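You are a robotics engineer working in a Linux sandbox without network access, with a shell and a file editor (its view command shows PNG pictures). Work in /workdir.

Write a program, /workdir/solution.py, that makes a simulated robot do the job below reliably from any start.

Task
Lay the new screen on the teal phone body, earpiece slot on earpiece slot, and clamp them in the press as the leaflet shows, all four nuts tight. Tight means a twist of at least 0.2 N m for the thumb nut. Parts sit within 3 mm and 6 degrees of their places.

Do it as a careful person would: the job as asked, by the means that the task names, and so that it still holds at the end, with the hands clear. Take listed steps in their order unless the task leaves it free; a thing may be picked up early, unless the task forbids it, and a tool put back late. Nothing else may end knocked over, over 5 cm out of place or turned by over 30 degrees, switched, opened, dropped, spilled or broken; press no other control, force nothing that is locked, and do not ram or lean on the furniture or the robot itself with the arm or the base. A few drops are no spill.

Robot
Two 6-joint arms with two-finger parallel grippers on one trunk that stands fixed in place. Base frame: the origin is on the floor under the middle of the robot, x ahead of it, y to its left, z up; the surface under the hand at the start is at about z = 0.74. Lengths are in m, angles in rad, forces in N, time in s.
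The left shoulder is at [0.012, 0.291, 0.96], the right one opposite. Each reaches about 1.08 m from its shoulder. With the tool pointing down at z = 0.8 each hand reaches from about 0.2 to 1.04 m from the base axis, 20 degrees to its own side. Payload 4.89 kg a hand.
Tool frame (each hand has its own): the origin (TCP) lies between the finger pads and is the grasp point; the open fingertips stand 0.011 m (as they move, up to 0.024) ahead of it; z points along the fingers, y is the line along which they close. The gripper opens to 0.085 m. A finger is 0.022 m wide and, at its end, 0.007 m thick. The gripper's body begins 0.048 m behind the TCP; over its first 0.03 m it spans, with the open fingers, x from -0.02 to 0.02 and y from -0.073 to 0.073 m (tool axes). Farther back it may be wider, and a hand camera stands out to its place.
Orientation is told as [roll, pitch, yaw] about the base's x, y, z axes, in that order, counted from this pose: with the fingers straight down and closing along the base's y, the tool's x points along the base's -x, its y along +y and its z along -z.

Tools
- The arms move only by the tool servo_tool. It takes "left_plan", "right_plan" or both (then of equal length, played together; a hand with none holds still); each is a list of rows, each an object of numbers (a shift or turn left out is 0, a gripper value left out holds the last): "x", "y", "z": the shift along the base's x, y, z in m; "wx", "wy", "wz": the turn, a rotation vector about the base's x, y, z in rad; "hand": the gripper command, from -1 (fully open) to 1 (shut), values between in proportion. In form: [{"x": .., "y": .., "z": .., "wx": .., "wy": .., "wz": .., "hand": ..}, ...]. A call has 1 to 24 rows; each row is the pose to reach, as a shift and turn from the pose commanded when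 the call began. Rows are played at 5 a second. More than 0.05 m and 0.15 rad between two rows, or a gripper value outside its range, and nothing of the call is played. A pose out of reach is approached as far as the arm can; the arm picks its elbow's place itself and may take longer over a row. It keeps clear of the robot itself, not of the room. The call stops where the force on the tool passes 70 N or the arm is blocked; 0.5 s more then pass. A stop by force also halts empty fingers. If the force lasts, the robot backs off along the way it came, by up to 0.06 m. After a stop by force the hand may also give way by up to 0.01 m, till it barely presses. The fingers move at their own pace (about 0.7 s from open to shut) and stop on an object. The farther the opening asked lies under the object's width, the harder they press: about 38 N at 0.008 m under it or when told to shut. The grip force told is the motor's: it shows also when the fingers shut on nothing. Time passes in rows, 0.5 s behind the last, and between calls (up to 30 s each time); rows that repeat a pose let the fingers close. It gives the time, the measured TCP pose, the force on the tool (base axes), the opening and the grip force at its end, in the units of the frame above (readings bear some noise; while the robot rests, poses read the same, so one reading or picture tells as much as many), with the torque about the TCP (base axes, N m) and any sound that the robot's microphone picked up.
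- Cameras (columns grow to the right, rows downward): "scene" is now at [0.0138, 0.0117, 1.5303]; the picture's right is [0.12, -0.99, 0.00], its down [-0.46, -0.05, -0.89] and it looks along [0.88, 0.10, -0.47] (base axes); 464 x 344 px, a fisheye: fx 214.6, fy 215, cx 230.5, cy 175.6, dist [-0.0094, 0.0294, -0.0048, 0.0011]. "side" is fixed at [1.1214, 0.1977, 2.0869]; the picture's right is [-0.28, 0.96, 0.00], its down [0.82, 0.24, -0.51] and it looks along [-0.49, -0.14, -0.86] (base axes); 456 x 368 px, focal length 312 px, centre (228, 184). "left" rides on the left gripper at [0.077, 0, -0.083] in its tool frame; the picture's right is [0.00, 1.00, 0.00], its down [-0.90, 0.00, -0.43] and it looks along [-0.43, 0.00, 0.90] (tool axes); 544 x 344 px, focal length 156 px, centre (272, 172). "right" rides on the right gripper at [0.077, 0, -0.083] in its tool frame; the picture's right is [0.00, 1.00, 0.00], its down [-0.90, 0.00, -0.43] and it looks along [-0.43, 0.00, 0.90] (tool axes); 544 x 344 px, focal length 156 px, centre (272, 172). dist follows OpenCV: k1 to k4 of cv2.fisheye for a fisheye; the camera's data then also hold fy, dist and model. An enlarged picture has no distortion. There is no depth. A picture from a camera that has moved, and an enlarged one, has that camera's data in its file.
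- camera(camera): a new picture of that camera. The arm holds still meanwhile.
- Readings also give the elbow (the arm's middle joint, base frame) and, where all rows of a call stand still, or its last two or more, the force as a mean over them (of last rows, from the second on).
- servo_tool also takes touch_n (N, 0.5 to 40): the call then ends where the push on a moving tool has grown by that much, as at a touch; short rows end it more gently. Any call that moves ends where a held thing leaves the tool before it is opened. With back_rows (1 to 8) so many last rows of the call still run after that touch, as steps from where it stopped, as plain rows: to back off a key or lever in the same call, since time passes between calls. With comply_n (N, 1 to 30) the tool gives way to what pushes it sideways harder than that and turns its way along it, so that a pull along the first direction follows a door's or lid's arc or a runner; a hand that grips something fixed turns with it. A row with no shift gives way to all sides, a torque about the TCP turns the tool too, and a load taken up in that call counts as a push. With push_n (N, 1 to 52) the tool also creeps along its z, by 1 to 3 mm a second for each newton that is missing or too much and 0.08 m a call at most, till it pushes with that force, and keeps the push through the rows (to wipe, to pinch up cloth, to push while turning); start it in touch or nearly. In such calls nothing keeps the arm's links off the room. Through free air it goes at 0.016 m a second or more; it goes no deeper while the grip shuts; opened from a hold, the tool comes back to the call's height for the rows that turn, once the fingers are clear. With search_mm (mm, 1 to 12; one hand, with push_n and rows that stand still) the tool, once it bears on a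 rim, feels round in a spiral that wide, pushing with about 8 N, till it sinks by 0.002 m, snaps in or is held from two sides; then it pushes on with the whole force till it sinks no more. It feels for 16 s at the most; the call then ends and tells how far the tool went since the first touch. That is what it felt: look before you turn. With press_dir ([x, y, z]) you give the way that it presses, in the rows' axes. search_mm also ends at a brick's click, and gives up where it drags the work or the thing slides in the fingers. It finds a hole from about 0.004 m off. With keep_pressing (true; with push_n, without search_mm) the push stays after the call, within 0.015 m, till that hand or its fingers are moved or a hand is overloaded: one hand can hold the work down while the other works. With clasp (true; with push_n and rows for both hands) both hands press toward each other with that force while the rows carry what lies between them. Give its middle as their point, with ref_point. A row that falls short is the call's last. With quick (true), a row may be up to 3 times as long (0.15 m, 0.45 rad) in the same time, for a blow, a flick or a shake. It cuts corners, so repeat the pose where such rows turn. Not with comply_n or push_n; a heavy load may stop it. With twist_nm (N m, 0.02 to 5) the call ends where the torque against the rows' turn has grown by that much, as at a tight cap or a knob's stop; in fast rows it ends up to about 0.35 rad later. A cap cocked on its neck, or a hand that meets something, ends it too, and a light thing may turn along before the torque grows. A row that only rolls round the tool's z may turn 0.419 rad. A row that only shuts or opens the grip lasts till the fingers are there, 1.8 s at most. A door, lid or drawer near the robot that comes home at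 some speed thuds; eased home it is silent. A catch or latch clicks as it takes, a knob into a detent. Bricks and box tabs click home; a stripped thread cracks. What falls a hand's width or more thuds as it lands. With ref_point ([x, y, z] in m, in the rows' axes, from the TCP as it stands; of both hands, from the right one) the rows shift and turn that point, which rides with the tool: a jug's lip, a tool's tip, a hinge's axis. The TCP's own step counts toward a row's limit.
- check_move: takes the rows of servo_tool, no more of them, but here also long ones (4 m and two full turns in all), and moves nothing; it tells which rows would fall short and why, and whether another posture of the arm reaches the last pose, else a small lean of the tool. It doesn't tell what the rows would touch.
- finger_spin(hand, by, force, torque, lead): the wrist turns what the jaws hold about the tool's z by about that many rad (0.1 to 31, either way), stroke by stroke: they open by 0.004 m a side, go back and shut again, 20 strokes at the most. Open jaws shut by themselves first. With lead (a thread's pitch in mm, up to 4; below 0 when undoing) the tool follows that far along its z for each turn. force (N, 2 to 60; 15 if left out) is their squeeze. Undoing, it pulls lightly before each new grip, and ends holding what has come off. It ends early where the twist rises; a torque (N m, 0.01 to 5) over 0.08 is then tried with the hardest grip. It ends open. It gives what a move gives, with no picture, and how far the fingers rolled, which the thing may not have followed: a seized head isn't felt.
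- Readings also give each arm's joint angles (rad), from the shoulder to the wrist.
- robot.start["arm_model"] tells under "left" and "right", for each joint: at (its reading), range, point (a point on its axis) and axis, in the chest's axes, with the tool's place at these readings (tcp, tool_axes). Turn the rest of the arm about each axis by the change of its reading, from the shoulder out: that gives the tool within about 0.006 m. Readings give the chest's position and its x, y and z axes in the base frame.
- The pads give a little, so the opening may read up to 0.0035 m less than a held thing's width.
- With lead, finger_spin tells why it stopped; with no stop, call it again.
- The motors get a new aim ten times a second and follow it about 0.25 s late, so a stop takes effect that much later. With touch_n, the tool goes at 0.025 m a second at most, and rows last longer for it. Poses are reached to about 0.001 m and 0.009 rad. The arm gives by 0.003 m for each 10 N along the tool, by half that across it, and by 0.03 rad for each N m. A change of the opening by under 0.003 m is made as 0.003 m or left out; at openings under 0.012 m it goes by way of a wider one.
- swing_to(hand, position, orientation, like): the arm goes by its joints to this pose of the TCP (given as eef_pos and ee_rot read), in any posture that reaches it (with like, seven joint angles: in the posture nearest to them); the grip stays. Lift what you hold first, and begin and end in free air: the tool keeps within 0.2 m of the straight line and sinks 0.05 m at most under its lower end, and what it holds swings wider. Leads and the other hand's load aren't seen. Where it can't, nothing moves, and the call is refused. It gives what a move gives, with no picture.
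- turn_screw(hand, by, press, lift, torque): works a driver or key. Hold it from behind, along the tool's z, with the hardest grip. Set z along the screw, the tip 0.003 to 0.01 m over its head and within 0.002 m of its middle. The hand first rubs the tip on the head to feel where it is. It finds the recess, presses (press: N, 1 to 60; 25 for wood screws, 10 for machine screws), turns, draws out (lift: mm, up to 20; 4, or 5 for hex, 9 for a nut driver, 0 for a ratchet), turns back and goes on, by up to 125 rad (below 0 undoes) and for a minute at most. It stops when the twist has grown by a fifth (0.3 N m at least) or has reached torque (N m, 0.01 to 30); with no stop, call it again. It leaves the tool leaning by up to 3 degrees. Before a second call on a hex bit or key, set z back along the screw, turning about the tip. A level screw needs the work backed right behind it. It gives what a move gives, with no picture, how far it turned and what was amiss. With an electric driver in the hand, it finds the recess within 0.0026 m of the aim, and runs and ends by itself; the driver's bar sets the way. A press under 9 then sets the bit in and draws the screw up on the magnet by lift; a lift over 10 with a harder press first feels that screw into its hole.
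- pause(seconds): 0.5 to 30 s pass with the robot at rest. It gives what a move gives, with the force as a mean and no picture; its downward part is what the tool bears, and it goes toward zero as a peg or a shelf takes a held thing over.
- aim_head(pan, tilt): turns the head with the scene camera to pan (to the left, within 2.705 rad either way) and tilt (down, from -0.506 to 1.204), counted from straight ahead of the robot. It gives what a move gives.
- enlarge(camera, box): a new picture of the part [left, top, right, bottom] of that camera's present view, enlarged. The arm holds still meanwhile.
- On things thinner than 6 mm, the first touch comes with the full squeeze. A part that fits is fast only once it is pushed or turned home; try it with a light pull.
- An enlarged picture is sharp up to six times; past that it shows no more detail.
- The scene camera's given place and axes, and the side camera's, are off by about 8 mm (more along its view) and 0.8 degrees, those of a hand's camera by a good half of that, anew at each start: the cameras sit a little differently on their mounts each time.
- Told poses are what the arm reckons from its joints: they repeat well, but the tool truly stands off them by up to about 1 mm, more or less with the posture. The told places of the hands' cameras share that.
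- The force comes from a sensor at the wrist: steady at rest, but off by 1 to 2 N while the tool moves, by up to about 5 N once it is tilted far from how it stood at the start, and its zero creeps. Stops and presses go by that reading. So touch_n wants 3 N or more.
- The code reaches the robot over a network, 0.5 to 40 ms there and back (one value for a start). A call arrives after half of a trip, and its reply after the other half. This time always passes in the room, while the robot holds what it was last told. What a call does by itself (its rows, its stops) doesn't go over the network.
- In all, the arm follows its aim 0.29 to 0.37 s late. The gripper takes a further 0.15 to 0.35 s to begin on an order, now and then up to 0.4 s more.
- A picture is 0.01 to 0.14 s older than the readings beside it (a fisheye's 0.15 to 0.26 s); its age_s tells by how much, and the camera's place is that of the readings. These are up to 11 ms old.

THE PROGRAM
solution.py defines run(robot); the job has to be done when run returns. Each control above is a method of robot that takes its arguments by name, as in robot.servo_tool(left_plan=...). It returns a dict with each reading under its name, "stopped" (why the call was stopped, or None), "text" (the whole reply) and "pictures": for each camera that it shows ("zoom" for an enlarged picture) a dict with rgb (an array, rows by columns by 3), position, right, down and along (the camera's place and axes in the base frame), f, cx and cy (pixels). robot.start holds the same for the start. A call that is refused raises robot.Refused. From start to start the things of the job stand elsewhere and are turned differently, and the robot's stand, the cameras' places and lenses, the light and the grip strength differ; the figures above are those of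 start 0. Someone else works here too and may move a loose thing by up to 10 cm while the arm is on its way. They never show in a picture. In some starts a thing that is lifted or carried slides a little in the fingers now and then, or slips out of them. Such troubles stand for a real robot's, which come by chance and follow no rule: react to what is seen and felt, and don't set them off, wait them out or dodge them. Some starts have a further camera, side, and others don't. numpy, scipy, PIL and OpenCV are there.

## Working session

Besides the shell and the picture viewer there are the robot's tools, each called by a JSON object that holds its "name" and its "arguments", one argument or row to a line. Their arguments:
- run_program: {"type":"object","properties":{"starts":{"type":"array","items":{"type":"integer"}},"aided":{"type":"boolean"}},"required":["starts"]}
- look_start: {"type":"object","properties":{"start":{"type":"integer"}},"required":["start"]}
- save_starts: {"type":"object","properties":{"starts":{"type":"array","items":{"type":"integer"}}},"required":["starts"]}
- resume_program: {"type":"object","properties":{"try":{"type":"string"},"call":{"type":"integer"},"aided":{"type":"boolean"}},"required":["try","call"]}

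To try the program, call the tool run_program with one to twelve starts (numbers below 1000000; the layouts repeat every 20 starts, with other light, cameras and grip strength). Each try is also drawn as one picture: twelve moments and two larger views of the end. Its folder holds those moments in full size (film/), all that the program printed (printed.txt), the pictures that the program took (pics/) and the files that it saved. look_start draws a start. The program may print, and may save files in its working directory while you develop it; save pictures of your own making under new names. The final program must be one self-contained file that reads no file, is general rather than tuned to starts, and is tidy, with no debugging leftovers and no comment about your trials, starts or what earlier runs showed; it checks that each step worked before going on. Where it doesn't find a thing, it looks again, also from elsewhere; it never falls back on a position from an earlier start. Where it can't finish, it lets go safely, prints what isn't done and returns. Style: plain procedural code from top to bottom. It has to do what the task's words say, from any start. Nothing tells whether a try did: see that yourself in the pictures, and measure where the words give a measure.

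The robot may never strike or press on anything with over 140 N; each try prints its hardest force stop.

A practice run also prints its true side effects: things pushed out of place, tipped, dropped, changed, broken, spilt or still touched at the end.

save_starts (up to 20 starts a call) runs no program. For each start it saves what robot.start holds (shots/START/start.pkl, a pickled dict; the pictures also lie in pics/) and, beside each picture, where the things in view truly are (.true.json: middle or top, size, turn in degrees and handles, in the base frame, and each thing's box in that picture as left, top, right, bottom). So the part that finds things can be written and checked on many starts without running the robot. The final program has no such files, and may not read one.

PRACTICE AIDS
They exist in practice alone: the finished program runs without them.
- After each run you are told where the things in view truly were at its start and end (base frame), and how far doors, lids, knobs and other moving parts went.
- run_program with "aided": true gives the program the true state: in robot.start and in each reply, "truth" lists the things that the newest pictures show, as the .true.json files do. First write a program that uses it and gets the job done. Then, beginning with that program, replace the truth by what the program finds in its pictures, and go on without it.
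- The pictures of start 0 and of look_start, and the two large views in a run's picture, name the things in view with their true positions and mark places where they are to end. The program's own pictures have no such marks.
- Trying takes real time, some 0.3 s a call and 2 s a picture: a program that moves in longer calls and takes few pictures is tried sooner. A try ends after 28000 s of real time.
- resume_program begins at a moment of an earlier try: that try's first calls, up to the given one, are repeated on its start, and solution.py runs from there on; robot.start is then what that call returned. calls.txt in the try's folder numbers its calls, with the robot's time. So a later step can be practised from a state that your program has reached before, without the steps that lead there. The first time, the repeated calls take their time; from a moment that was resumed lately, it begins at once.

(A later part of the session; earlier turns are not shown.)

View /workdir/m_scene.png

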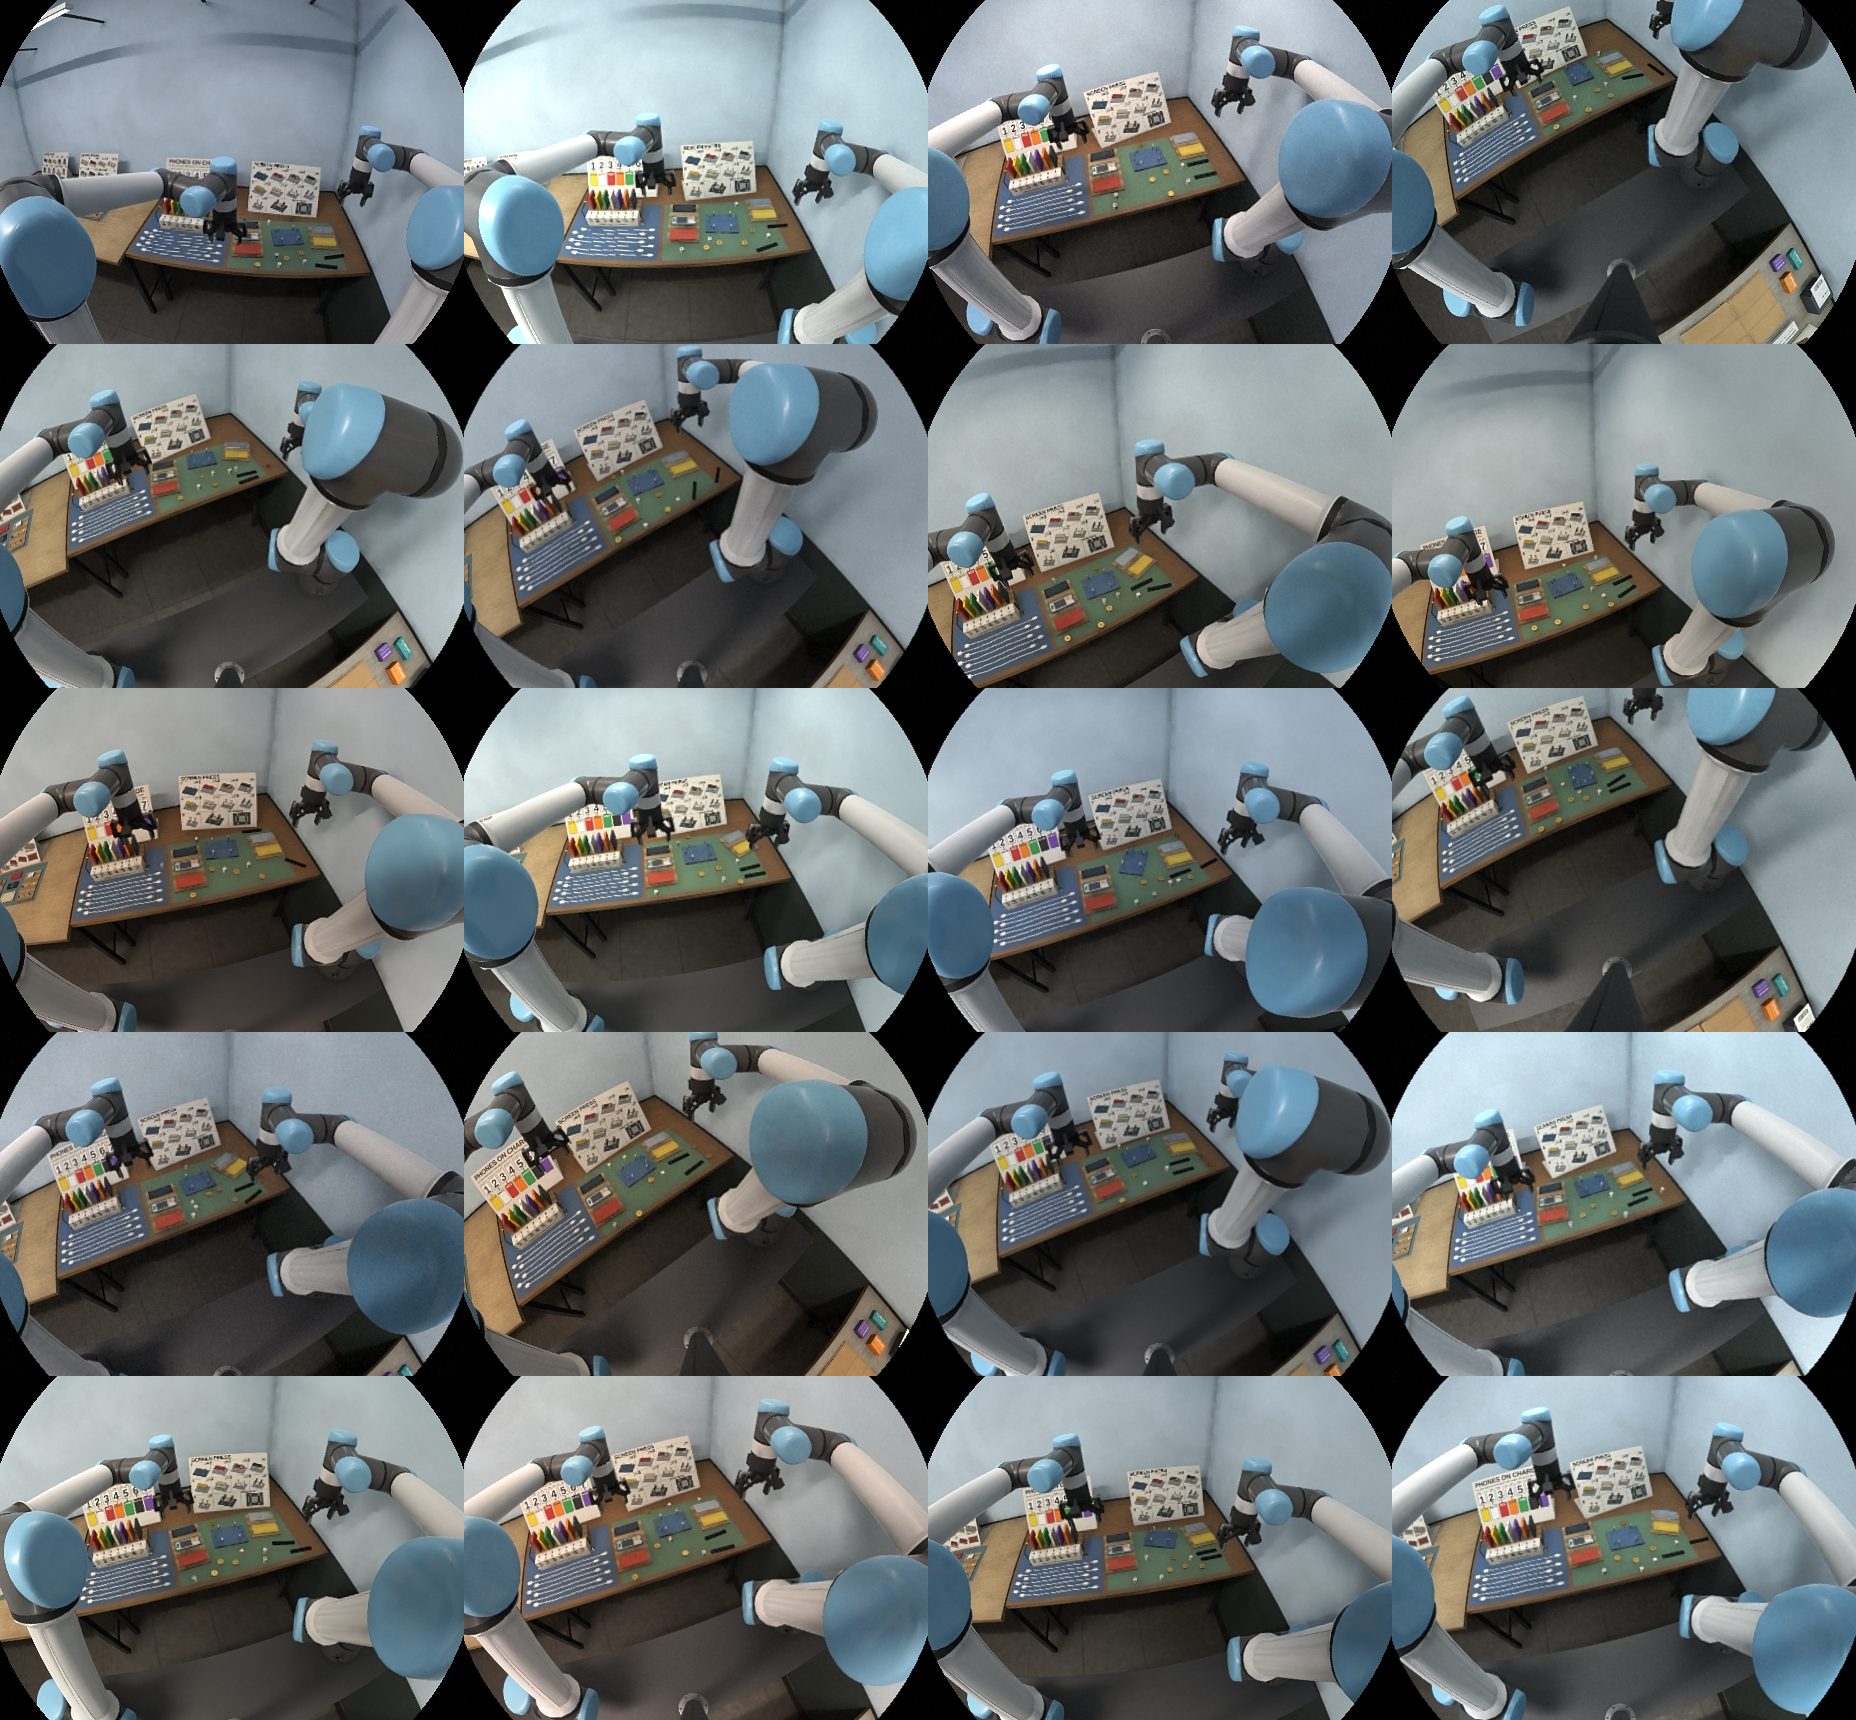

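```bash
cd /workdir; python3 - <<'E'
import pickle, json, glob, numpy as np
for i in range(20):
    s=pickle.load(open(f'shots/{i}/start.pkl','rb'))
    seen={}
    for f in sorted(glob.glob(f'shots/{i}/pics/*.true.json')):
        for t in json.load(open(f))['things']:
            seen[(t['name'],tuple(t['centre']))]=t
    g=lambda n:[(t['centre'][0],t['centre'][1],t['yaw']) for t in seen.values() if t['name']==n]
    allp=np.array([t['centre'] for t in seen.values() if t['name']!='slim plug'])
    print(i,len(seen),'side' in s['pictures'],'base',g('press base'),'body',g('bare phone body'),'scr',g('new screen')[0][2],'pad',g('soft pad'),'rng',allp.min(0)[:2],allp.max(0)[:2], set(t['foot_top_z'][0] for t in seen.values()))
    sizes=set((t['name'],tuple(t['size'])) for t in seen.values())
    if i==0: s0=sizes
    elif sizes-s0: print(sizes-s0)
E
cat > solution.py <<'E'
import numpy as np
from PIL import Image
def save(r,n):
    for k,p in r['pictures'].items():
        Image.fromarray(p['rgb']).save(f'{n}_{k}.png')
def run(robot):
    print([m for m in dir(robot) if not m.startswith('_')])
    r=robot.aim_head(pan=-0.22,tilt=0.55)
    print(r['text'], list(r['pictures']))
    r=robot.camera(camera='scene')
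    print(r['text'])
    r=robot.enlarge(camera='scene',box=[180,130,280,210])
    print(r['text'], {k:(v if k!='rgb' else v.shape) for k,v in r['pictures']['zoom'].items()})
    r=robot.enlarge(camera='scene',box=[160,190,300,290])
    r=robot.enlarge(camera='right',box=[230,100,450,240])
    print(r['text'], {k:(v if k!='rgb' else v.shape) for k,v in r['pictures']['zoom'].items()})
    r=robot.enlarge(camera='right',box=[300,160,370,215])
    print(r['text'], {k:(v if k!='rgb' else v.shape) for k,v in r['pictures']['zoom'].items()})
    r=robot.servo_tool(right_plan=[{'y':0.04*i} for i in range(1,5)])
    print(r['text'], list(r['pictures']), list(r))
E
```

```text
0 16 True base [(0.85, -0.183, -82.0)] body [(0.83, 0.024, -86.0)] scr -86.0 pad [(0.81, -0.379, -93.0)] rng [ 0.653 -0.416] [0.998 0.031] {0.74, 0.756}
1 16 True base [(0.724, -0.181, -97.0)] body [(0.75, 0.004, -93.0)] scr -93.0 pad [(0.759, -0.409, -93.0)] rng [ 0.557 -0.463] [0.853 0.017] {0.74, 0.756}
2 16 True base [(0.661, -0.184, -89.0)] body [(0.652, 0.026, -92.0)] scr -92.0 pad [(0.648, -0.404, -90.0)] rng [ 0.438 -0.411] [0.763 0.029] {0.74, 0.756}
3 16 True base [(0.803, -0.284, 177.0)] body [(0.705, -0.08, -92.0)] scr -92.0 pad [(0.71, -0.475, -90.0)] rng [ 0.539 -0.637] [ 0.884 -0.058] {0.74, 0.756}
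4 16 True base [(0.89, -0.294, -101.0)] body [(0.85, -0.07, -100.0)] scr -100.0 pad [(0.835, -0.486, -118.0)] rng [ 0.637 -0.6  ] [ 0.939 -0.054] {0.74, 0.756}
5 16 True base [(0.711, -0.279, -97.0)] body [(0.652, -0.087, -87.0)] scr -87.0 pad [(0.677, -0.484, -97.0)] rng [ 0.477 -0.6  ] [ 0.847 -0.034] {0.74, 0.756}
6 16 True base [(0.627, -0.181, -97.0)] body [(0.61, 0.015, -90.0)] scr -90.0 pad [(0.62, -0.399, -72.0)] rng [ 0.434 -0.399] [0.767 0.051] {0.74, 0.756}
7 16 True base [(0.752, -0.168, -89.0)] body [(0.735, 0.02, -95.0)] scr -95.0 pad [(0.713, -0.379, -90.0)] rng [ 0.531 -0.44 ] [0.87  0.043] {0.74, 0.756}
{('slim plug', (0.007, 0.012, 0.034))}
8 16 True base [(0.73, -0.164, -97.0)] body [(0.66, 0.015, -90.0)] scr -90.0 pad [(0.659, -0.387, -91.0)] rng [ 0.495 -0.492] [0.83  0.136] {0.74, 0.756}
9 16 True base [(0.746, -0.17, -88.0)] body [(0.708, 0.034, -89.0)] scr -89.0 pad [(0.745, -0.416, -68.0)] rng [ 0.532 -0.416] [0.883 0.06 ] {0.74, 0.756}
10 16 True base [(0.727, -0.224, 147.0)] body [(0.645, -0.011, -95.0)] scr -95.0 pad [(0.651, -0.434, -95.0)] rng [ 0.496 -0.564] [ 0.824 -0.003] {0.74, 0.756}
11 16 True base [(0.745, -0.216, -5.0)] body [(0.71, 0.015, -90.0)] scr -90.0 pad [(0.741, -0.4, -91.0)] rng [ 0.528 -0.401] [0.89 0.05] {0.74, 0.756}
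12 16 True base [(0.735, -0.229, -89.0)] body [(0.662, -0.035, -92.0)] scr -92.0 pad [(0.745, -0.454, -64.0)] rng [ 0.537 -0.535] [ 0.869 -0.031] {0.74, 0.756}
13 16 True base [(0.628, -0.217, -85.0)] body [(0.607, -0.008, -91.0)] scr -91.0 pad [(0.639, -0.394, -93.0)] rng [ 0.42 -0.53] [ 0.742 -0.005] {0.74, 0.756}
14 16 True base [(0.768, -0.286, -86.0)] body [(0.7, -0.075, -86.0)] scr -86.0 pad [(0.716, -0.518, -98.0)] rng [ 0.53 -0.59] [ 0.859 -0.069] {0.74, 0.756}
{('slim plug', (0.007, 0.012, 0.034))}
15 16 True base [(0.767, -0.181, -87.0)] body [(0.735, 0.037, -96.0)] scr -96.0 pad [(0.737, -0.383, -83.0)] rng [ 0.529 -0.496] [0.871 0.047] {0.74, 0.756}
16 16 True base [(0.689, -0.211, -93.0)] body [(0.691, -0.014, -86.0)] scr -86.0 pad [(0.679, -0.392, -98.0)] rng [ 0.496 -0.508] [ 0.795 -0.008] {0.74, 0.756}
17 16 True base [(0.655, -0.18, -90.0)] body [(0.612, 0.034, -91.0)] scr -91.0 pad [(0.61, -0.375, -90.0)] rng [ 0.439 -0.375] [0.782 0.047] {0.74, 0.756}
18 16 True base [(0.797, -0.18, 71.0)] body [(0.752, 0.036, -88.0)] scr -88.0 pad [(0.751, -0.393, -82.0)] rng [ 0.551 -0.396] [0.842 0.038] {0.74, 0.756}
19 16 True base [(0.627, -0.214, -90.0)] body [(0.651, -0.009, -87.0)] scr -87.0 pad [(0.637, -0.428, -113.0)] rng [ 0.435 -0.565] [ 0.741 -0.004] {0.74, 0.756}
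```

{"name": "run_program", "arguments": {
  "starts": [0],
  "aided": true
}}

```text
start 0: the program ran to its end; ended at 3 s after 7 calls; force stops 0; side effects: none; picture: runs/002_start0/film.png
truly, at the start (base frame, m): press base middle [0.85, -0.183, 0.766], turned -82.0 degrees; silicone bed middle [0.74, 0.017, 0.758], turned -86.0 degrees; bare phone body middle [0.83, 0.024, 0.76], turned -86.0 degrees; new screen middle [0.92, 0.031, 0.757], turned -86.0 degrees; soft pad middle [0.81, -0.379, 0.758], turned -93.0 degrees; pressure plate middle [0.9, -0.385, 0.759], turned -93.0 degrees; clamp bar middle [0.656, -0.36, 0.744], turned 170.0 degrees; clamp bar middle [0.717, -0.416, 0.744], turned 7.0 degrees; stop sleeve middle [0.713, -0.121, 0.751], turned -172.0 degrees; stop sleeve middle [0.656, -0.13, 0.751], turned -125.0 degrees; stop sleeve middle [0.679, -0.252, 0.751], turned 78.0 degrees; stop sleeve middle [0.959, -0.087, 0.751], turned -86.0 degrees; thumb nut middle [0.653, -0.032, 0.747], turned -108.0 degrees; thumb nut middle [0.998, -0.219, 0.747], turned 161.0 degrees; thumb nut middle [0.699, -0.168, 0.747], turned -17.0 degrees; thumb nut middle [0.736, -0.244, 0.747], turned -5.0 degrees
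truly, at the end (base frame, m): press base middle [0.85, -0.183, 0.766], turned -82.0 degrees; silicone bed middle [0.74, 0.017, 0.758], turned -86.0 degrees; bare phone body middle [0.83, 0.024, 0.76], turned -86.0 degrees; new screen middle [0.92, 0.031, 0.757], turned -86.0 degrees; soft pad middle [0.81, -0.379, 0.758], turned -93.0 degrees; pressure plate middle [0.9, -0.385, 0.759], turned -93.0 degrees; clamp bar middle [0.656, -0.36, 0.744], turned 170.0 degrees; clamp bar middle [0.717, -0.416, 0.744], turned 7.0 degrees; stop sleeve middle [0.713, -0.121, 0.751], turned -172.0 degrees; stop sleeve middle [0.656, -0.13, 0.751], turned -125.0 degrees; stop sleeve middle [0.679, -0.252, 0.751], turned 78.0 degrees; stop sleeve middle [0.959, -0.087, 0.751], turned -86.0 degrees; thumb nut middle [0.653, -0.032, 0.747], turned -108.0 degrees; thumb nut middle [0.998, -0.219, 0.747], turned 161.0 degrees; thumb nut middle [0.699, -0.168, 0.747], turned -17.0 degrees; thumb nut middle [0.736, -0.244, 0.747], turned -5.0 degrees
.1]
right_ft_torque: [0.01, -0.03, 0.0]
right_grip_width: 0.0853
right_grasp_force: 0.0
right_joint angles: [-0.15, 0.279, 0.0, 1.389, 1.669, 1.573, -0.152]
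right_elbow: [0.1771, -0.431, 1.3691]
chest position: [0.0001, 0.0001, 0.9599]
chest axes: [[1.0, 0.0, 0.0], [0.0, 1.0, 0.0], [0.0, 0.0, 1.0]]
head pan, tilt: [-0.222, 0.548] []
taken
4.48 times; it has an f, cx and cy of its own {'position': array([ 0.0103, -0.0216,  1.524 ]), 'right': array([-0.2194, -0.9756,  0.    ]), 'down': array([-0.5086,  0.1144, -0.8534]), 'along': array([ 0.8326, -0.1872, -0.5213]), 'f': 961.6, 'cx': 234.1, 'cy': 258.4, 'age_s': 0.178, 'rgb': (464, 464, 3)}
2.46 times; it has an f, cx and cy of its own {'position': array([ 0.603 , -0.3782,  1.1712]), 'right': array([-6.0e-04,  1.0e+00, -1.6e-03]), 'down': array([0.9029, 0.0011, 0.4299]), 'along': array([ 0.4299, -0.0012, -0.9029]), 'f': 384.1, 'cx': 104.9, 'cy': 176.9, 'age_s': 0.053, 'rgb': (344, 544, 3)}
6.26 times; it has an f, cx and cy of its own {'position': array([ 0.603 , -0.3782,  1.1712]), 'right': array([-6.0e-04,  1.0e+00, -1.6e-03]), 'down': array([0.9029, 0.0011, 0.4299]), 'along': array([ 0.4299, -0.0012, -0.9029]), 'f': 977.8, 'cx': -122.0, 'cy': 75.1, 'age_s': 0.026, 'rgb': (344, 544, 3)}
t: 3.0
left_eef_pos: [0.5521, 0.0956, 0.9918]
left_ee_rot: [0.0, 0.0, 0.002]
left_ft_force: [0.3, 0.4, -0.2]
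left_ft_torque: [-0.05, 0.03, 0.0]
left_grip_width: 0.0853
left_grasp_force: 0.0
left_joint angles: [0.354, 0.255, 0.0, 1.674, 1.929, 1.571, 0.354]
left_elbow: [0.1581, 0.3763, 1.3708]
right_eef_pos: [0.68, -0.2186, 1.0885]
right_ee_rot: [-0.005, 0.0, 0.0]
right_ft_force: [0.0, 0.0, 0.6]
right_ft_torque: [0.03, 0.01, -0.01]
right_grip_width: 0.0853
right_grasp_force: 0.1
right_joint angles: [0.108, 0.354, 0.0, 1.288, 1.641, 1.576, 0.108]
right_elbow: [0.2059, -0.3971, 1.3589]
right joints allow a turn about the tool's z of: [2.967, -3.142]
chest position: [0.0001, 0.0002, 0.9599]
chest axes: [[1.0, 0.0001, 0.0], [-0.0001, 1.0, -0.0001], [0.0, 0.0001, 1.0]]
head pan, tilt: [-0.222, 0.548] [] ['stopped', 'text', 't', 'left_eef_pos', 'left_ee_rot', 'left_ft_force', 'left_ft_torque', 'left_grip_width', 'left_grasp_force', 'left_joint angles', 'left_elbow', 'right_eef_pos', 'right_ee_rot', 'right_ft_force', 'right_ft_torque', 'right_grip_width', 'right_grasp_force', 'right_joint angles', 'right_elbow', "right joints allow a turn about the tool's z of", 'chest position', 'chest axes', 'head pan, tilt', 'truth', 'pictures']
```

```bash
cd /workdir; ls -R runs; cat runs/002_start0/calls.txt; head -5 runs/002_start0/printed.txt
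```

```text
runs:
002_start0

runs/002_start0:
calls.txt
film
film.png
pics
printed.txt
solution.py

runs/002_start0/film:
00_0s.png
01_0s.png
02_0s.png
03_1s.png
04_1s.png
05_1s.png
06_1s.png
07_1s.png
08_1s.png
09_3s.png
10_3s.png
11_3s.png

runs/002_start0/pics:
000_left.json
000_left.png
000_right.json
000_right.png
000_scene.json
000_scene.png
000_side.json
000_side.png
002_scene.json
002_scene.png
003_zoom.json
003_zoom.png
004_zoom.json
004_zoom.png
005_zoom.json
005_zoom.png
006_zoom.json
006_zoom.png
1 1.3 s aim_head
2 1.3 s camera
3 1.3 s enlarge
4 1.4 s enlarge
5 1.4 s enlarge
6 1.5 s enlarge
7 3.0 s servo_tool
['Refused', 'start']
t: 1.3
left_eef_pos: [0.5522, 0.0957, 0.9918]
left_ee_rot: [0.0, 0.0, 0.0]
left_ft_force: [0.4, 0.3, -0.2]
```

View /workdir/runs/002_start0/pics/003_zoom.png

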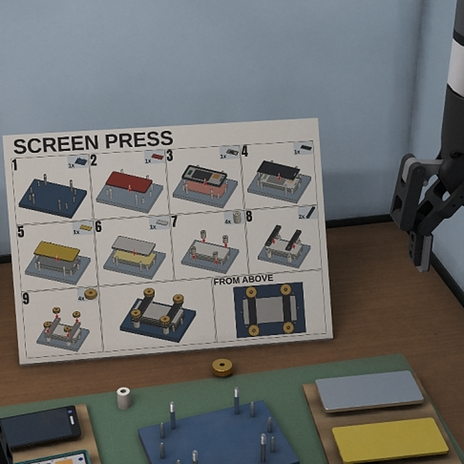

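View /workdir/runs/002_start0/pics/005_zoom.png

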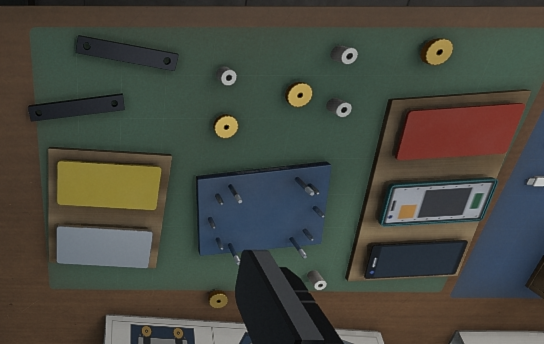

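View /workdir/runs/002_start0/pics/006_zoom.png

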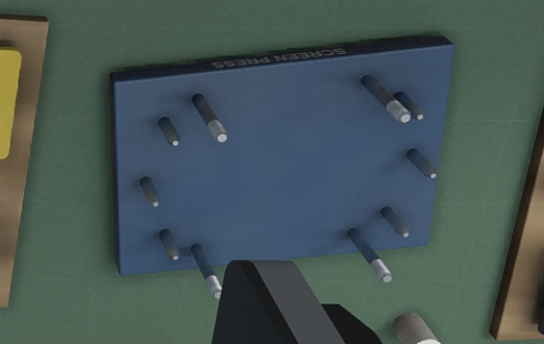

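View /workdir/runs/002_start0/film.png

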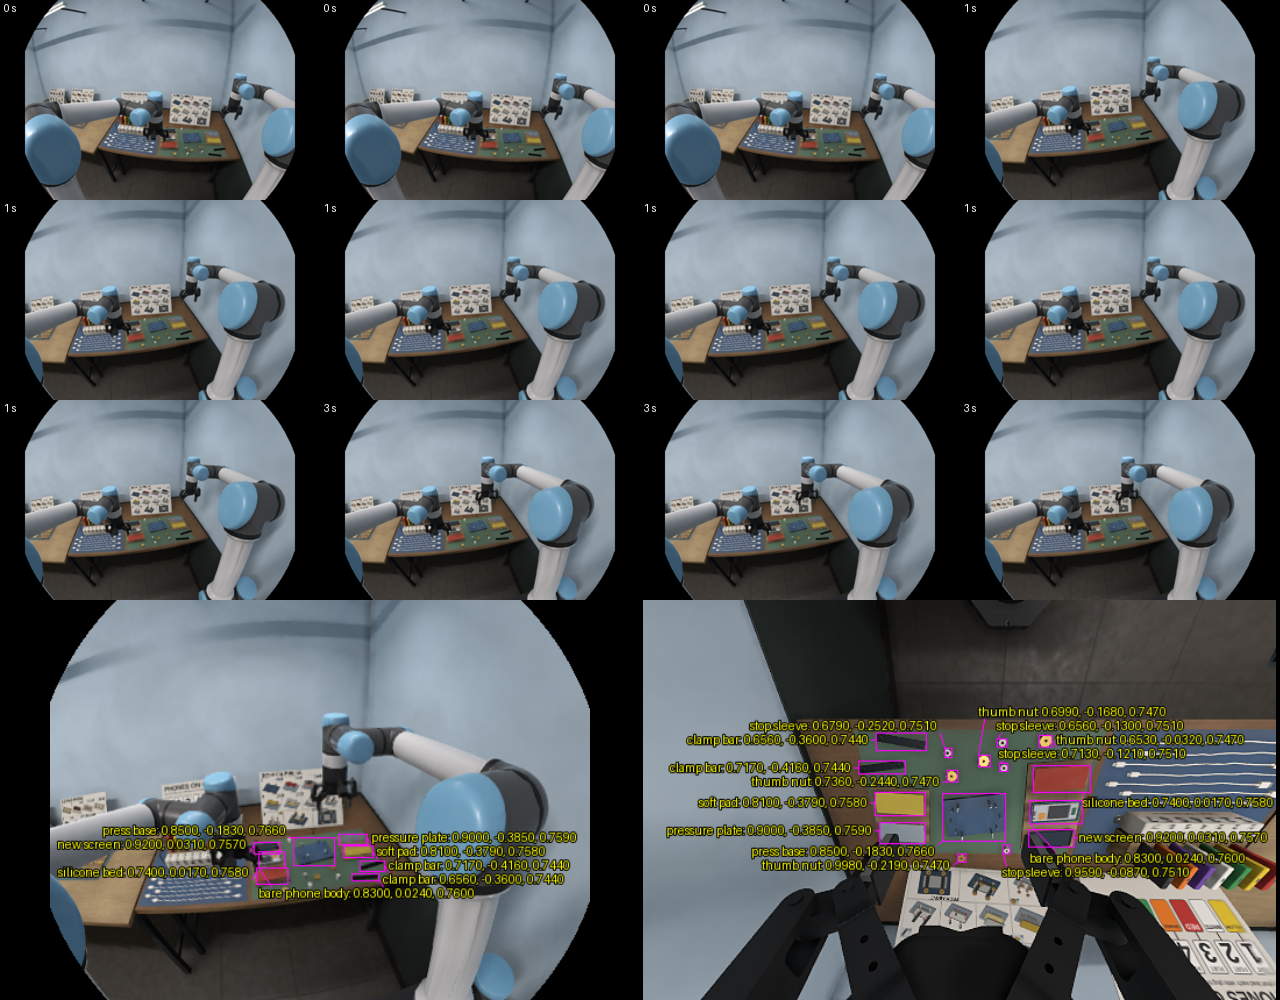

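```bash
cd /workdir; mkdir -p dev; cat > dev/lib0.py <<'E'
import numpy as np, json
from PIL import Image
from scipy.spatial.transform import Rotation as Rot
R0=np.diag([-1.,1,-1])
def pose(r,h):
    return np.array(r[h+'_eef_pos']), Rot.from_euler('xyz',r[h+'_ee_rot'])
class S: pass
def go(robot,h,p,rot,hand=None,step=0.04,**kw):
    p=np.array(p,float)
    if not isinstance(rot,Rot): rot=Rot.from_euler('z',rot)
    for it in range(2):
        p0,r0=pose(S.r,h)
        d=p-p0; w=(rot*r0.inv()).as_rotvec()
        n=max(1,int(np.ceil(max(np.linalg.norm(d)/step,np.linalg.norm(w)/0.14))))
        if it and np.linalg.norm(d)<0.0005 and np.linalg.norm(w)<0.004: break
        done=0
        while done<n:
            k=min(24,n-done)
            rows=[]
            for i in range(1,k+1):
                row=dict(zip(['x','y','z','wx','wy','wz'],map(float,np.r_[d,w]*i/n)))
                if hand is not None: row['hand']=hand
                rows.append(row)
            S.r=robot.servo_tool(**{h+'_plan':rows},**kw)
            done+=k
            if S.r['stopped']: print('STOP',S.r['stopped']); return S.r
    return S.r
def proj(c,P):
    d=np.array(P)-c['position']
    z=d@c['along']
    return np.array([c['cx']+c['f']*(d@c['right'])/z, c['cy']+c['f']*(d@c['down'])/z])
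def zoom(robot,h,P,half):
    p,r=pose(S.r,h); R=r.as_matrix()@R0
    c=dict(position=p+R@[0.077,0,-0.083],right=R@[0,1,0],down=R@[-0.9027,0,-0.4303],along=R@[-0.4303,0,0.9027],f=156.3,cx=272,cy=172)
    u=proj(c,P)
    box=[int(max(0,u[0]-half*1.58)),int(max(0,u[1]-half)),int(min(544,u[0]+half*1.58)),int(min(344,u[1]+half))]
    return robot.enlarge(camera=h,box=box)['pictures']['zoom']
E
cat dev/lib0.py > solution.py; cat >> solution.py <<'E'
def run(robot):
    S.r=robot.start
    go(robot,'left',[0.5,0.35,1.05],0)
    go(robot,'right',[0.85,-0.2,0.98],Rot.from_euler('y',-0.7))
    robot.camera(camera='right')
    robot.enlarge(camera='right',box=[172,70,372,200])
    robot.enlarge(camera='right',box=[172,70,272,135])
    robot.enlarge(camera='right',box=[272,70,372,135])
    robot.enlarge(camera='right',box=[172,125,272,190])
    robot.enlarge(camera='right',box=[272,125,372,190])
    for P in [[0.85,-0.183,0.76],[0.83,0.024,0.76],[0.92,0.031,0.757],[0.656,-0.36,0.748],[0.679,-0.252,0.76],[0.736,-0.244,0.75]]:
        go(robot,'right',[P[0]+0.04,P[1],0.88],0)
        robot.camera(camera='right')
        zoom(robot,'right',P,55 if P[0]>0.8 else 35)
E
```

```text
(no output)
```

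{"name": "run_program", "arguments": {
  "starts": [0],
  "aided": true
}}

```text
start 0: the program ran to its end; ended at 23 s after 34 calls; force stops 0; side effects: none; picture: runs/003_start0/film.png
truly, at the start (base frame, m): press base middle [0.85, -0.183, 0.766], turned -82.0 degrees; silicone bed middle [0.74, 0.017, 0.758], turned -86.0 degrees; bare phone body middle [0.83, 0.024, 0.76], turned -86.0 degrees; new screen middle [0.92, 0.031, 0.757], turned -86.0 degrees; soft pad middle [0.81, -0.379, 0.758], turned -93.0 degrees; pressure plate middle [0.9, -0.385, 0.759], turned -93.0 degrees; clamp bar middle [0.656, -0.36, 0.744], turned 170.0 degrees; clamp bar middle [0.717, -0.416, 0.744], turned 7.0 degrees; stop sleeve middle [0.713, -0.121, 0.751], turned -172.0 degrees; stop sleeve middle [0.656, -0.13, 0.751], turned -125.0 degrees; stop sleeve middle [0.679, -0.252, 0.751], turned 78.0 degrees; stop sleeve middle [0.959, -0.087, 0.751], turned -86.0 degrees; thumb nut middle [0.653, -0.032, 0.747], turned -108.0 degrees; thumb nut middle [0.998, -0.219, 0.747], turned 161.0 degrees; thumb nut middle [0.699, -0.168, 0.747], turned -17.0 degrees; thumb nut middle [0.736, -0.244, 0.747], turned -5.0 degrees
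truly, at the end (base frame, m): press base middle [0.85, -0.183, 0.766], turned -82.0 degrees; silicone bed middle [0.74, 0.017, 0.758], turned -86.0 degrees; bare phone body middle [0.83, 0.024, 0.76], turned -86.0 degrees; new screen middle [0.92, 0.031, 0.757], turned -86.0 degrees; soft pad middle [0.81, -0.379, 0.758], turned -93.0 degrees; pressure plate middle [0.9, -0.385, 0.759], turned -93.0 degrees; clamp bar middle [0.656, -0.36, 0.744], turned 170.0 degrees; clamp bar middle [0.717, -0.416, 0.744], turned 7.0 degrees; stop sleeve middle [0.713, -0.121, 0.751], turned -172.0 degrees; stop sleeve middle [0.656, -0.13, 0.751], turned -125.0 degrees; stop sleeve middle [0.679, -0.252, 0.751], turned 78.0 degrees; stop sleeve middle [0.959, -0.087, 0.751], turned -86.0 degrees; thumb nut middle [0.653, -0.032, 0.747], turned -108.0 degrees; thumb nut middle [0.998, -0.219, 0.747], turned 161.0 degrees; thumb nut middle [0.699, -0.168, 0.747], turned -17.0 degrees; thumb nut middle [0.736, -0.244, 0.747], turned -5.0 degrees
```

```bash
cd /workdir; cat > dev/mont.py <<'E'
import sys, numpy as np
from PIL import Image, ImageDraw
out=sys.argv[1]; cols=int(sys.argv[2]); fs=sys.argv[3:]
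ims=[Image.open(f).convert('RGB') for f in fs]
w=max(i.width for i in ims); h=max(i.height for i in ims)
rows=(len(ims)+cols-1)//cols
M=Image.new('RGB',(w*cols,h*rows))
for k,(i,f) in enumerate(zip(ims,fs)):
    ImageDraw.Draw(i).text((2,2),f.split('/')[-1],fill=(255,255,0))
    M.paste(i,((k%cols)*w,(k//cols)*h))
M.save(out)
E
ls runs/003_start0/pics/*.png; cd runs/003_start0/pics; fs=($(ls *.png | grep -v ^000)); python3 /workdir/dev/mont.py /workdir/m1.png 2 ${fs[@]:0:6};  python3 /workdir/dev/mont.py /workdir/m2.png 3 ${fs[@]:6:12}
```

```text
runs/003_start0/pics/000_left.png
runs/003_start0/pics/000_right.png
runs/003_start0/pics/000_scene.png
runs/003_start0/pics/000_side.png
runs/003_start0/pics/006_right.png
runs/003_start0/pics/007_zoom.png
runs/003_start0/pics/008_zoom.png
runs/003_start0/pics/009_zoom.png
runs/003_start0/pics/010_zoom.png
runs/003_start0/pics/011_zoom.png
runs/003_start0/pics/014_right.png
runs/003_start0/pics/015_zoom.png
runs/003_start0/pics/019_right.png
runs/003_start0/pics/020_zoom.png
runs/003_start0/pics/023_right.png
runs/003_start0/pics/024_zoom.png
runs/003_start0/pics/028_right.png
runs/003_start0/pics/029_zoom.png
runs/003_start0/pics/032_right.png
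runs/003_start0/pics/033_zoom.png
runs/003_start0/pics/037_right.png
runs/003_start0/pics/038_zoom.png
```

View /workdir/m1.png

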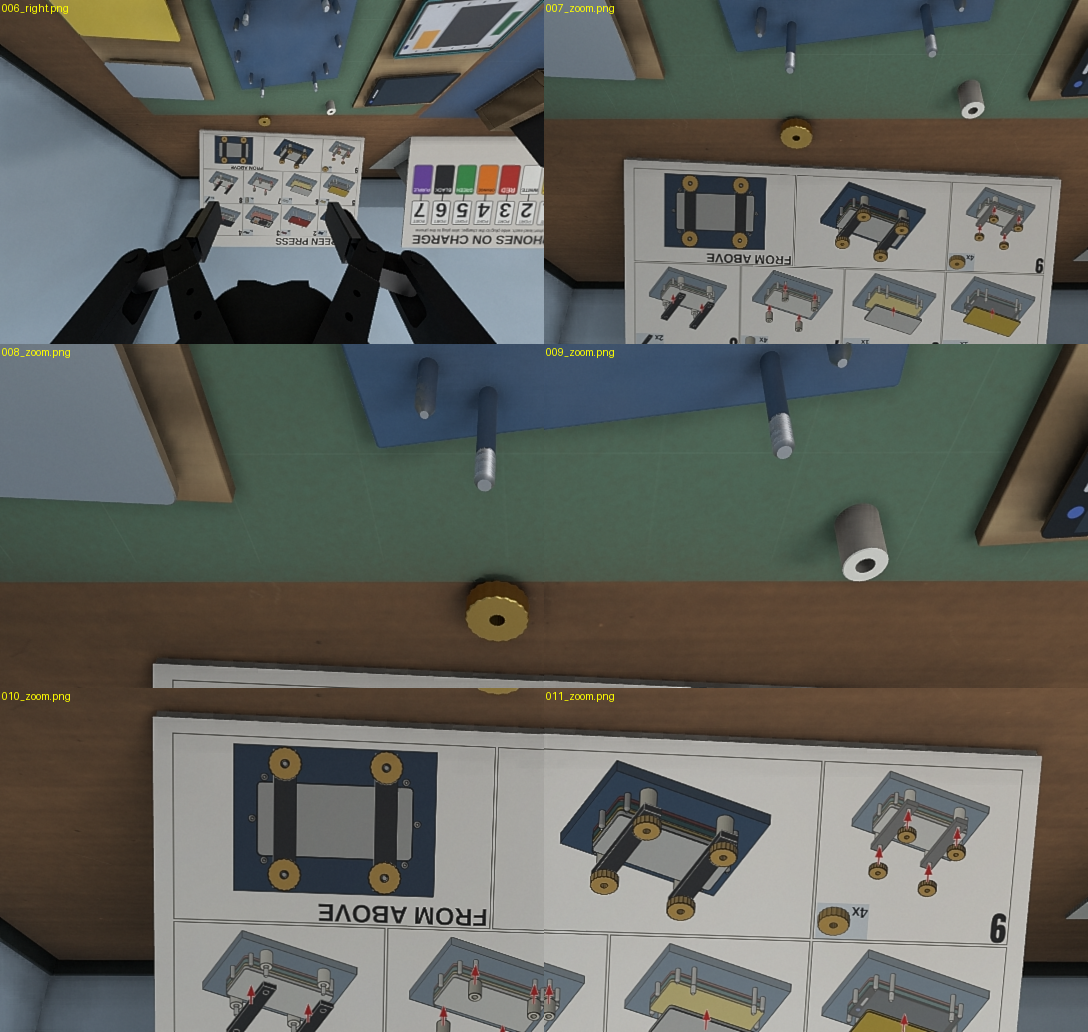

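View /workdir/m2.png

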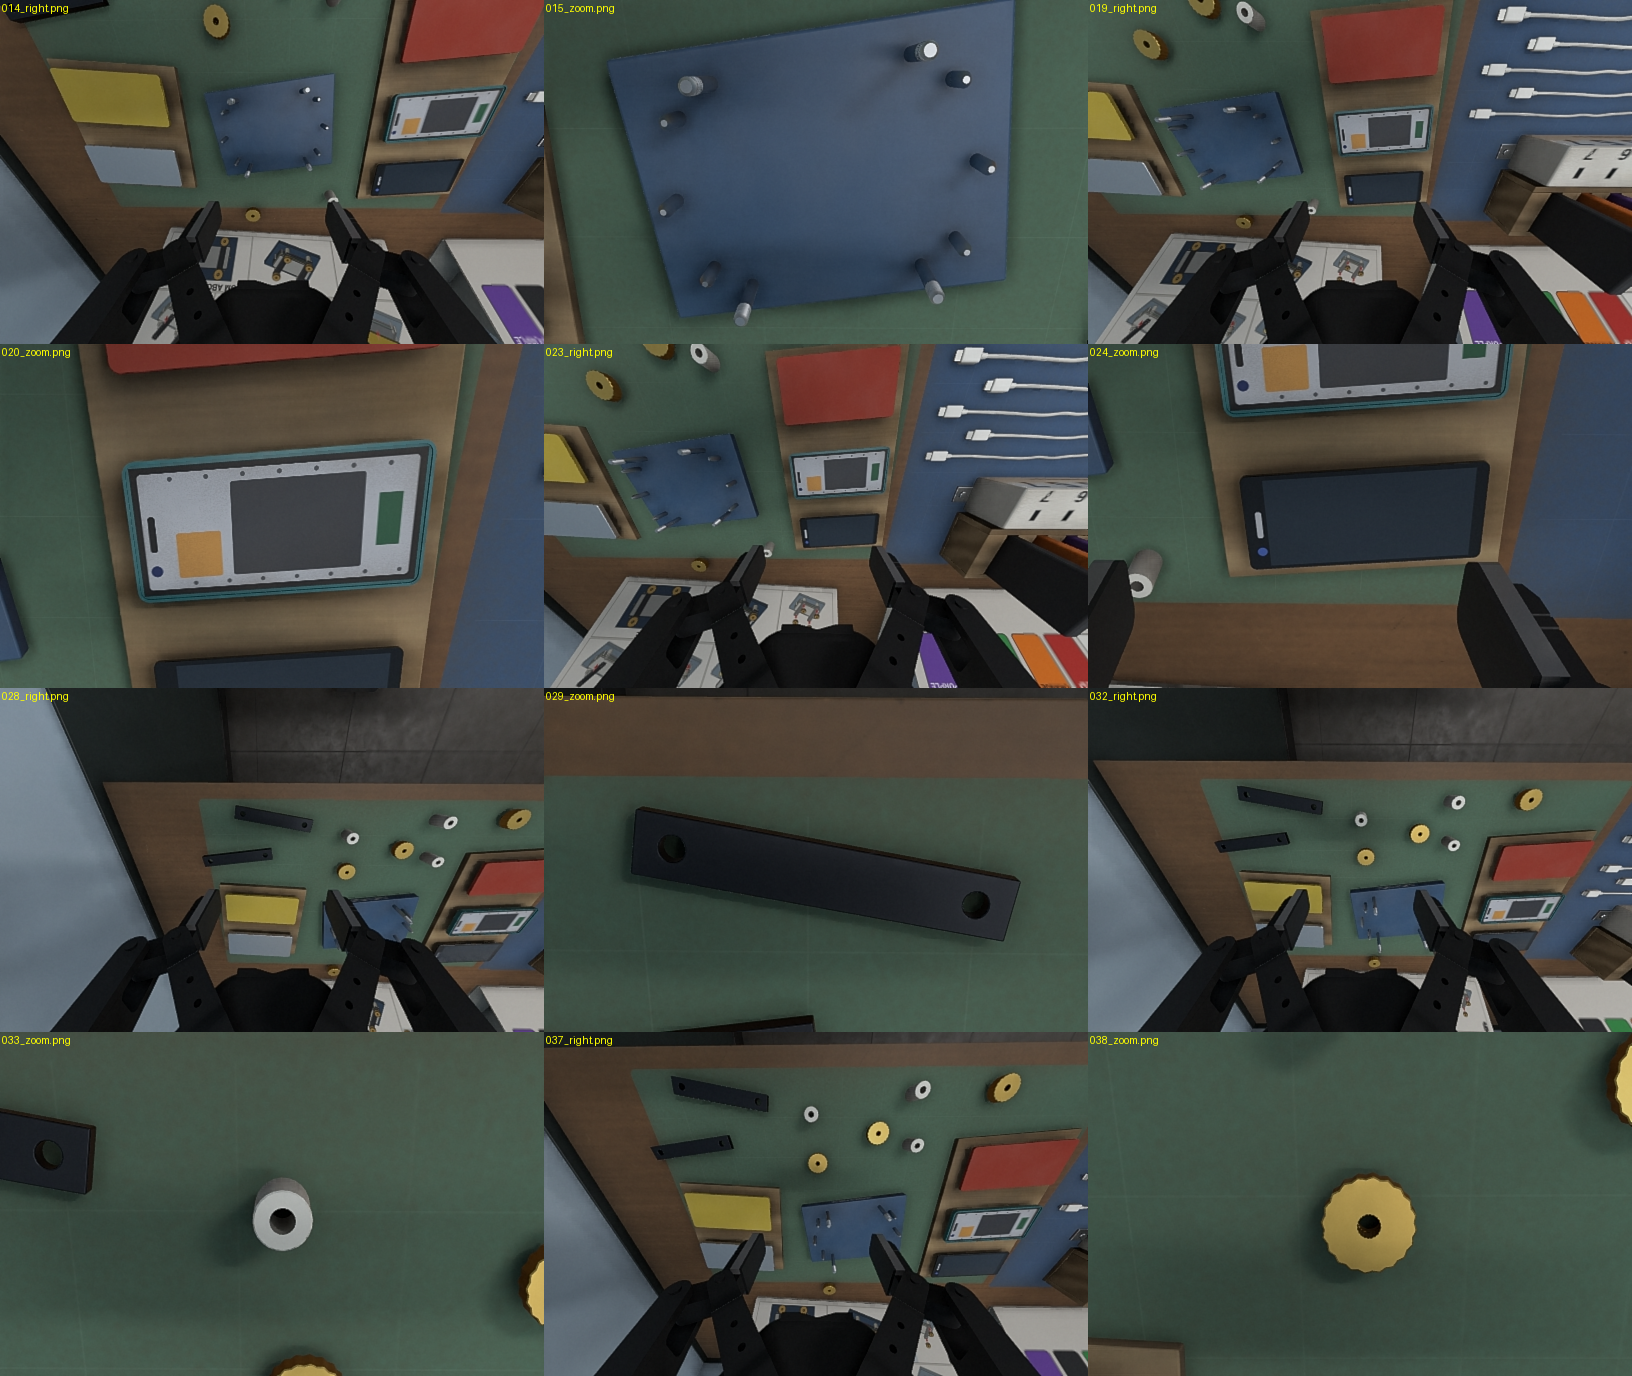

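```bash
cd /workdir; cat dev/lib0.py > solution.py; cat >> solution.py <<'E'
def run(robot):
    S.r=robot.start
    print(S.r['truth'][:2])
    go(robot,'left',[0.5,0.35,1.05],0)
    go(robot,'right',[0.85,-0.2,1.02],Rot.from_euler('y',-0.45))
    go(robot,'right',[0.95,-0.2,1.02],Rot.from_euler('y',-0.6))
    robot.camera(camera='right')
    robot.enlarge(camera='right',box=[160,130,270,200])
    robot.enlarge(camera='right',box=[220,130,330,200])
    robot.enlarge(camera='right',box=[280,130,390,200])
    B=np.array([0.80,-0.215,0.76])
    B=np.array([0.85,-0.183,0.76])
    go(robot,'right',[0.8,-0.2,0.95],0)
    for yaw,off,z in [(0,0.03,0.86),(0,-0.03,0.86),(1.3,0.02,0.86),(2.6,-0.03,0.86),(2.6,0.02,0.86),(1.0,0.0,0.9),(-0.6,0.0,0.9),(-1.5,0.02,0.86),(-2.6,-0.03,0.86)]:
        p=B+off*np.array([np.cos(yaw),np.sin(yaw),0]); p[2]=z
        r=go(robot,'right',p,yaw)
        print(p,yaw,r['right_eef_pos'],r['right_ee_rot'],r['right_joint angles'])
        zoom(robot,'right',B,62)
    go(robot,'right',[0.8,-0.2,0.95],-1.0)
    go(robot,'right',[0.8,-0.2,0.86],0)
    print(robot.check_move(right_plan=[{'x':0.12,'y':0.23,'z':-0.09,'wz':1.57}])['text'])
    print(robot.check_move(right_plan=[{'x':0.198,'y':-0.02,'z':-0.1}])['text'])
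    go(robot,'right',[0.66,-0.44,0.80],0)
    for hand in [-1,-0.5,0,0.5,0.75,1]:
        S.r=robot.servo_tool(right_plan=[{'hand':hand}])
        print(hand,S.r['right_grip_width'],S.r['t'])
    go(robot,'right',[0.68,-0.32,0.80],0)
    for hand in [1,0.75,0.5,0,-0.5,-0.7,-1]:
        S.r=robot.servo_tool(right_plan=[{'hand':hand}])
        go(robot,'right',[0.73,-0.305,0.772],0.0)
        r=robot.servo_tool(right_plan=[{'z':-0.002*i} for i in range(1,14)],touch_n=4)
        S.r=r
        print(hand,r['right_grip_width'],r['right_eef_pos'],r['right_ft_force'],r['stopped'],r['t'])
        go(robot,'right',[0.73,-0.305,0.772],0.0)
    print(r['text'])
E
```

```text
(no output)
```

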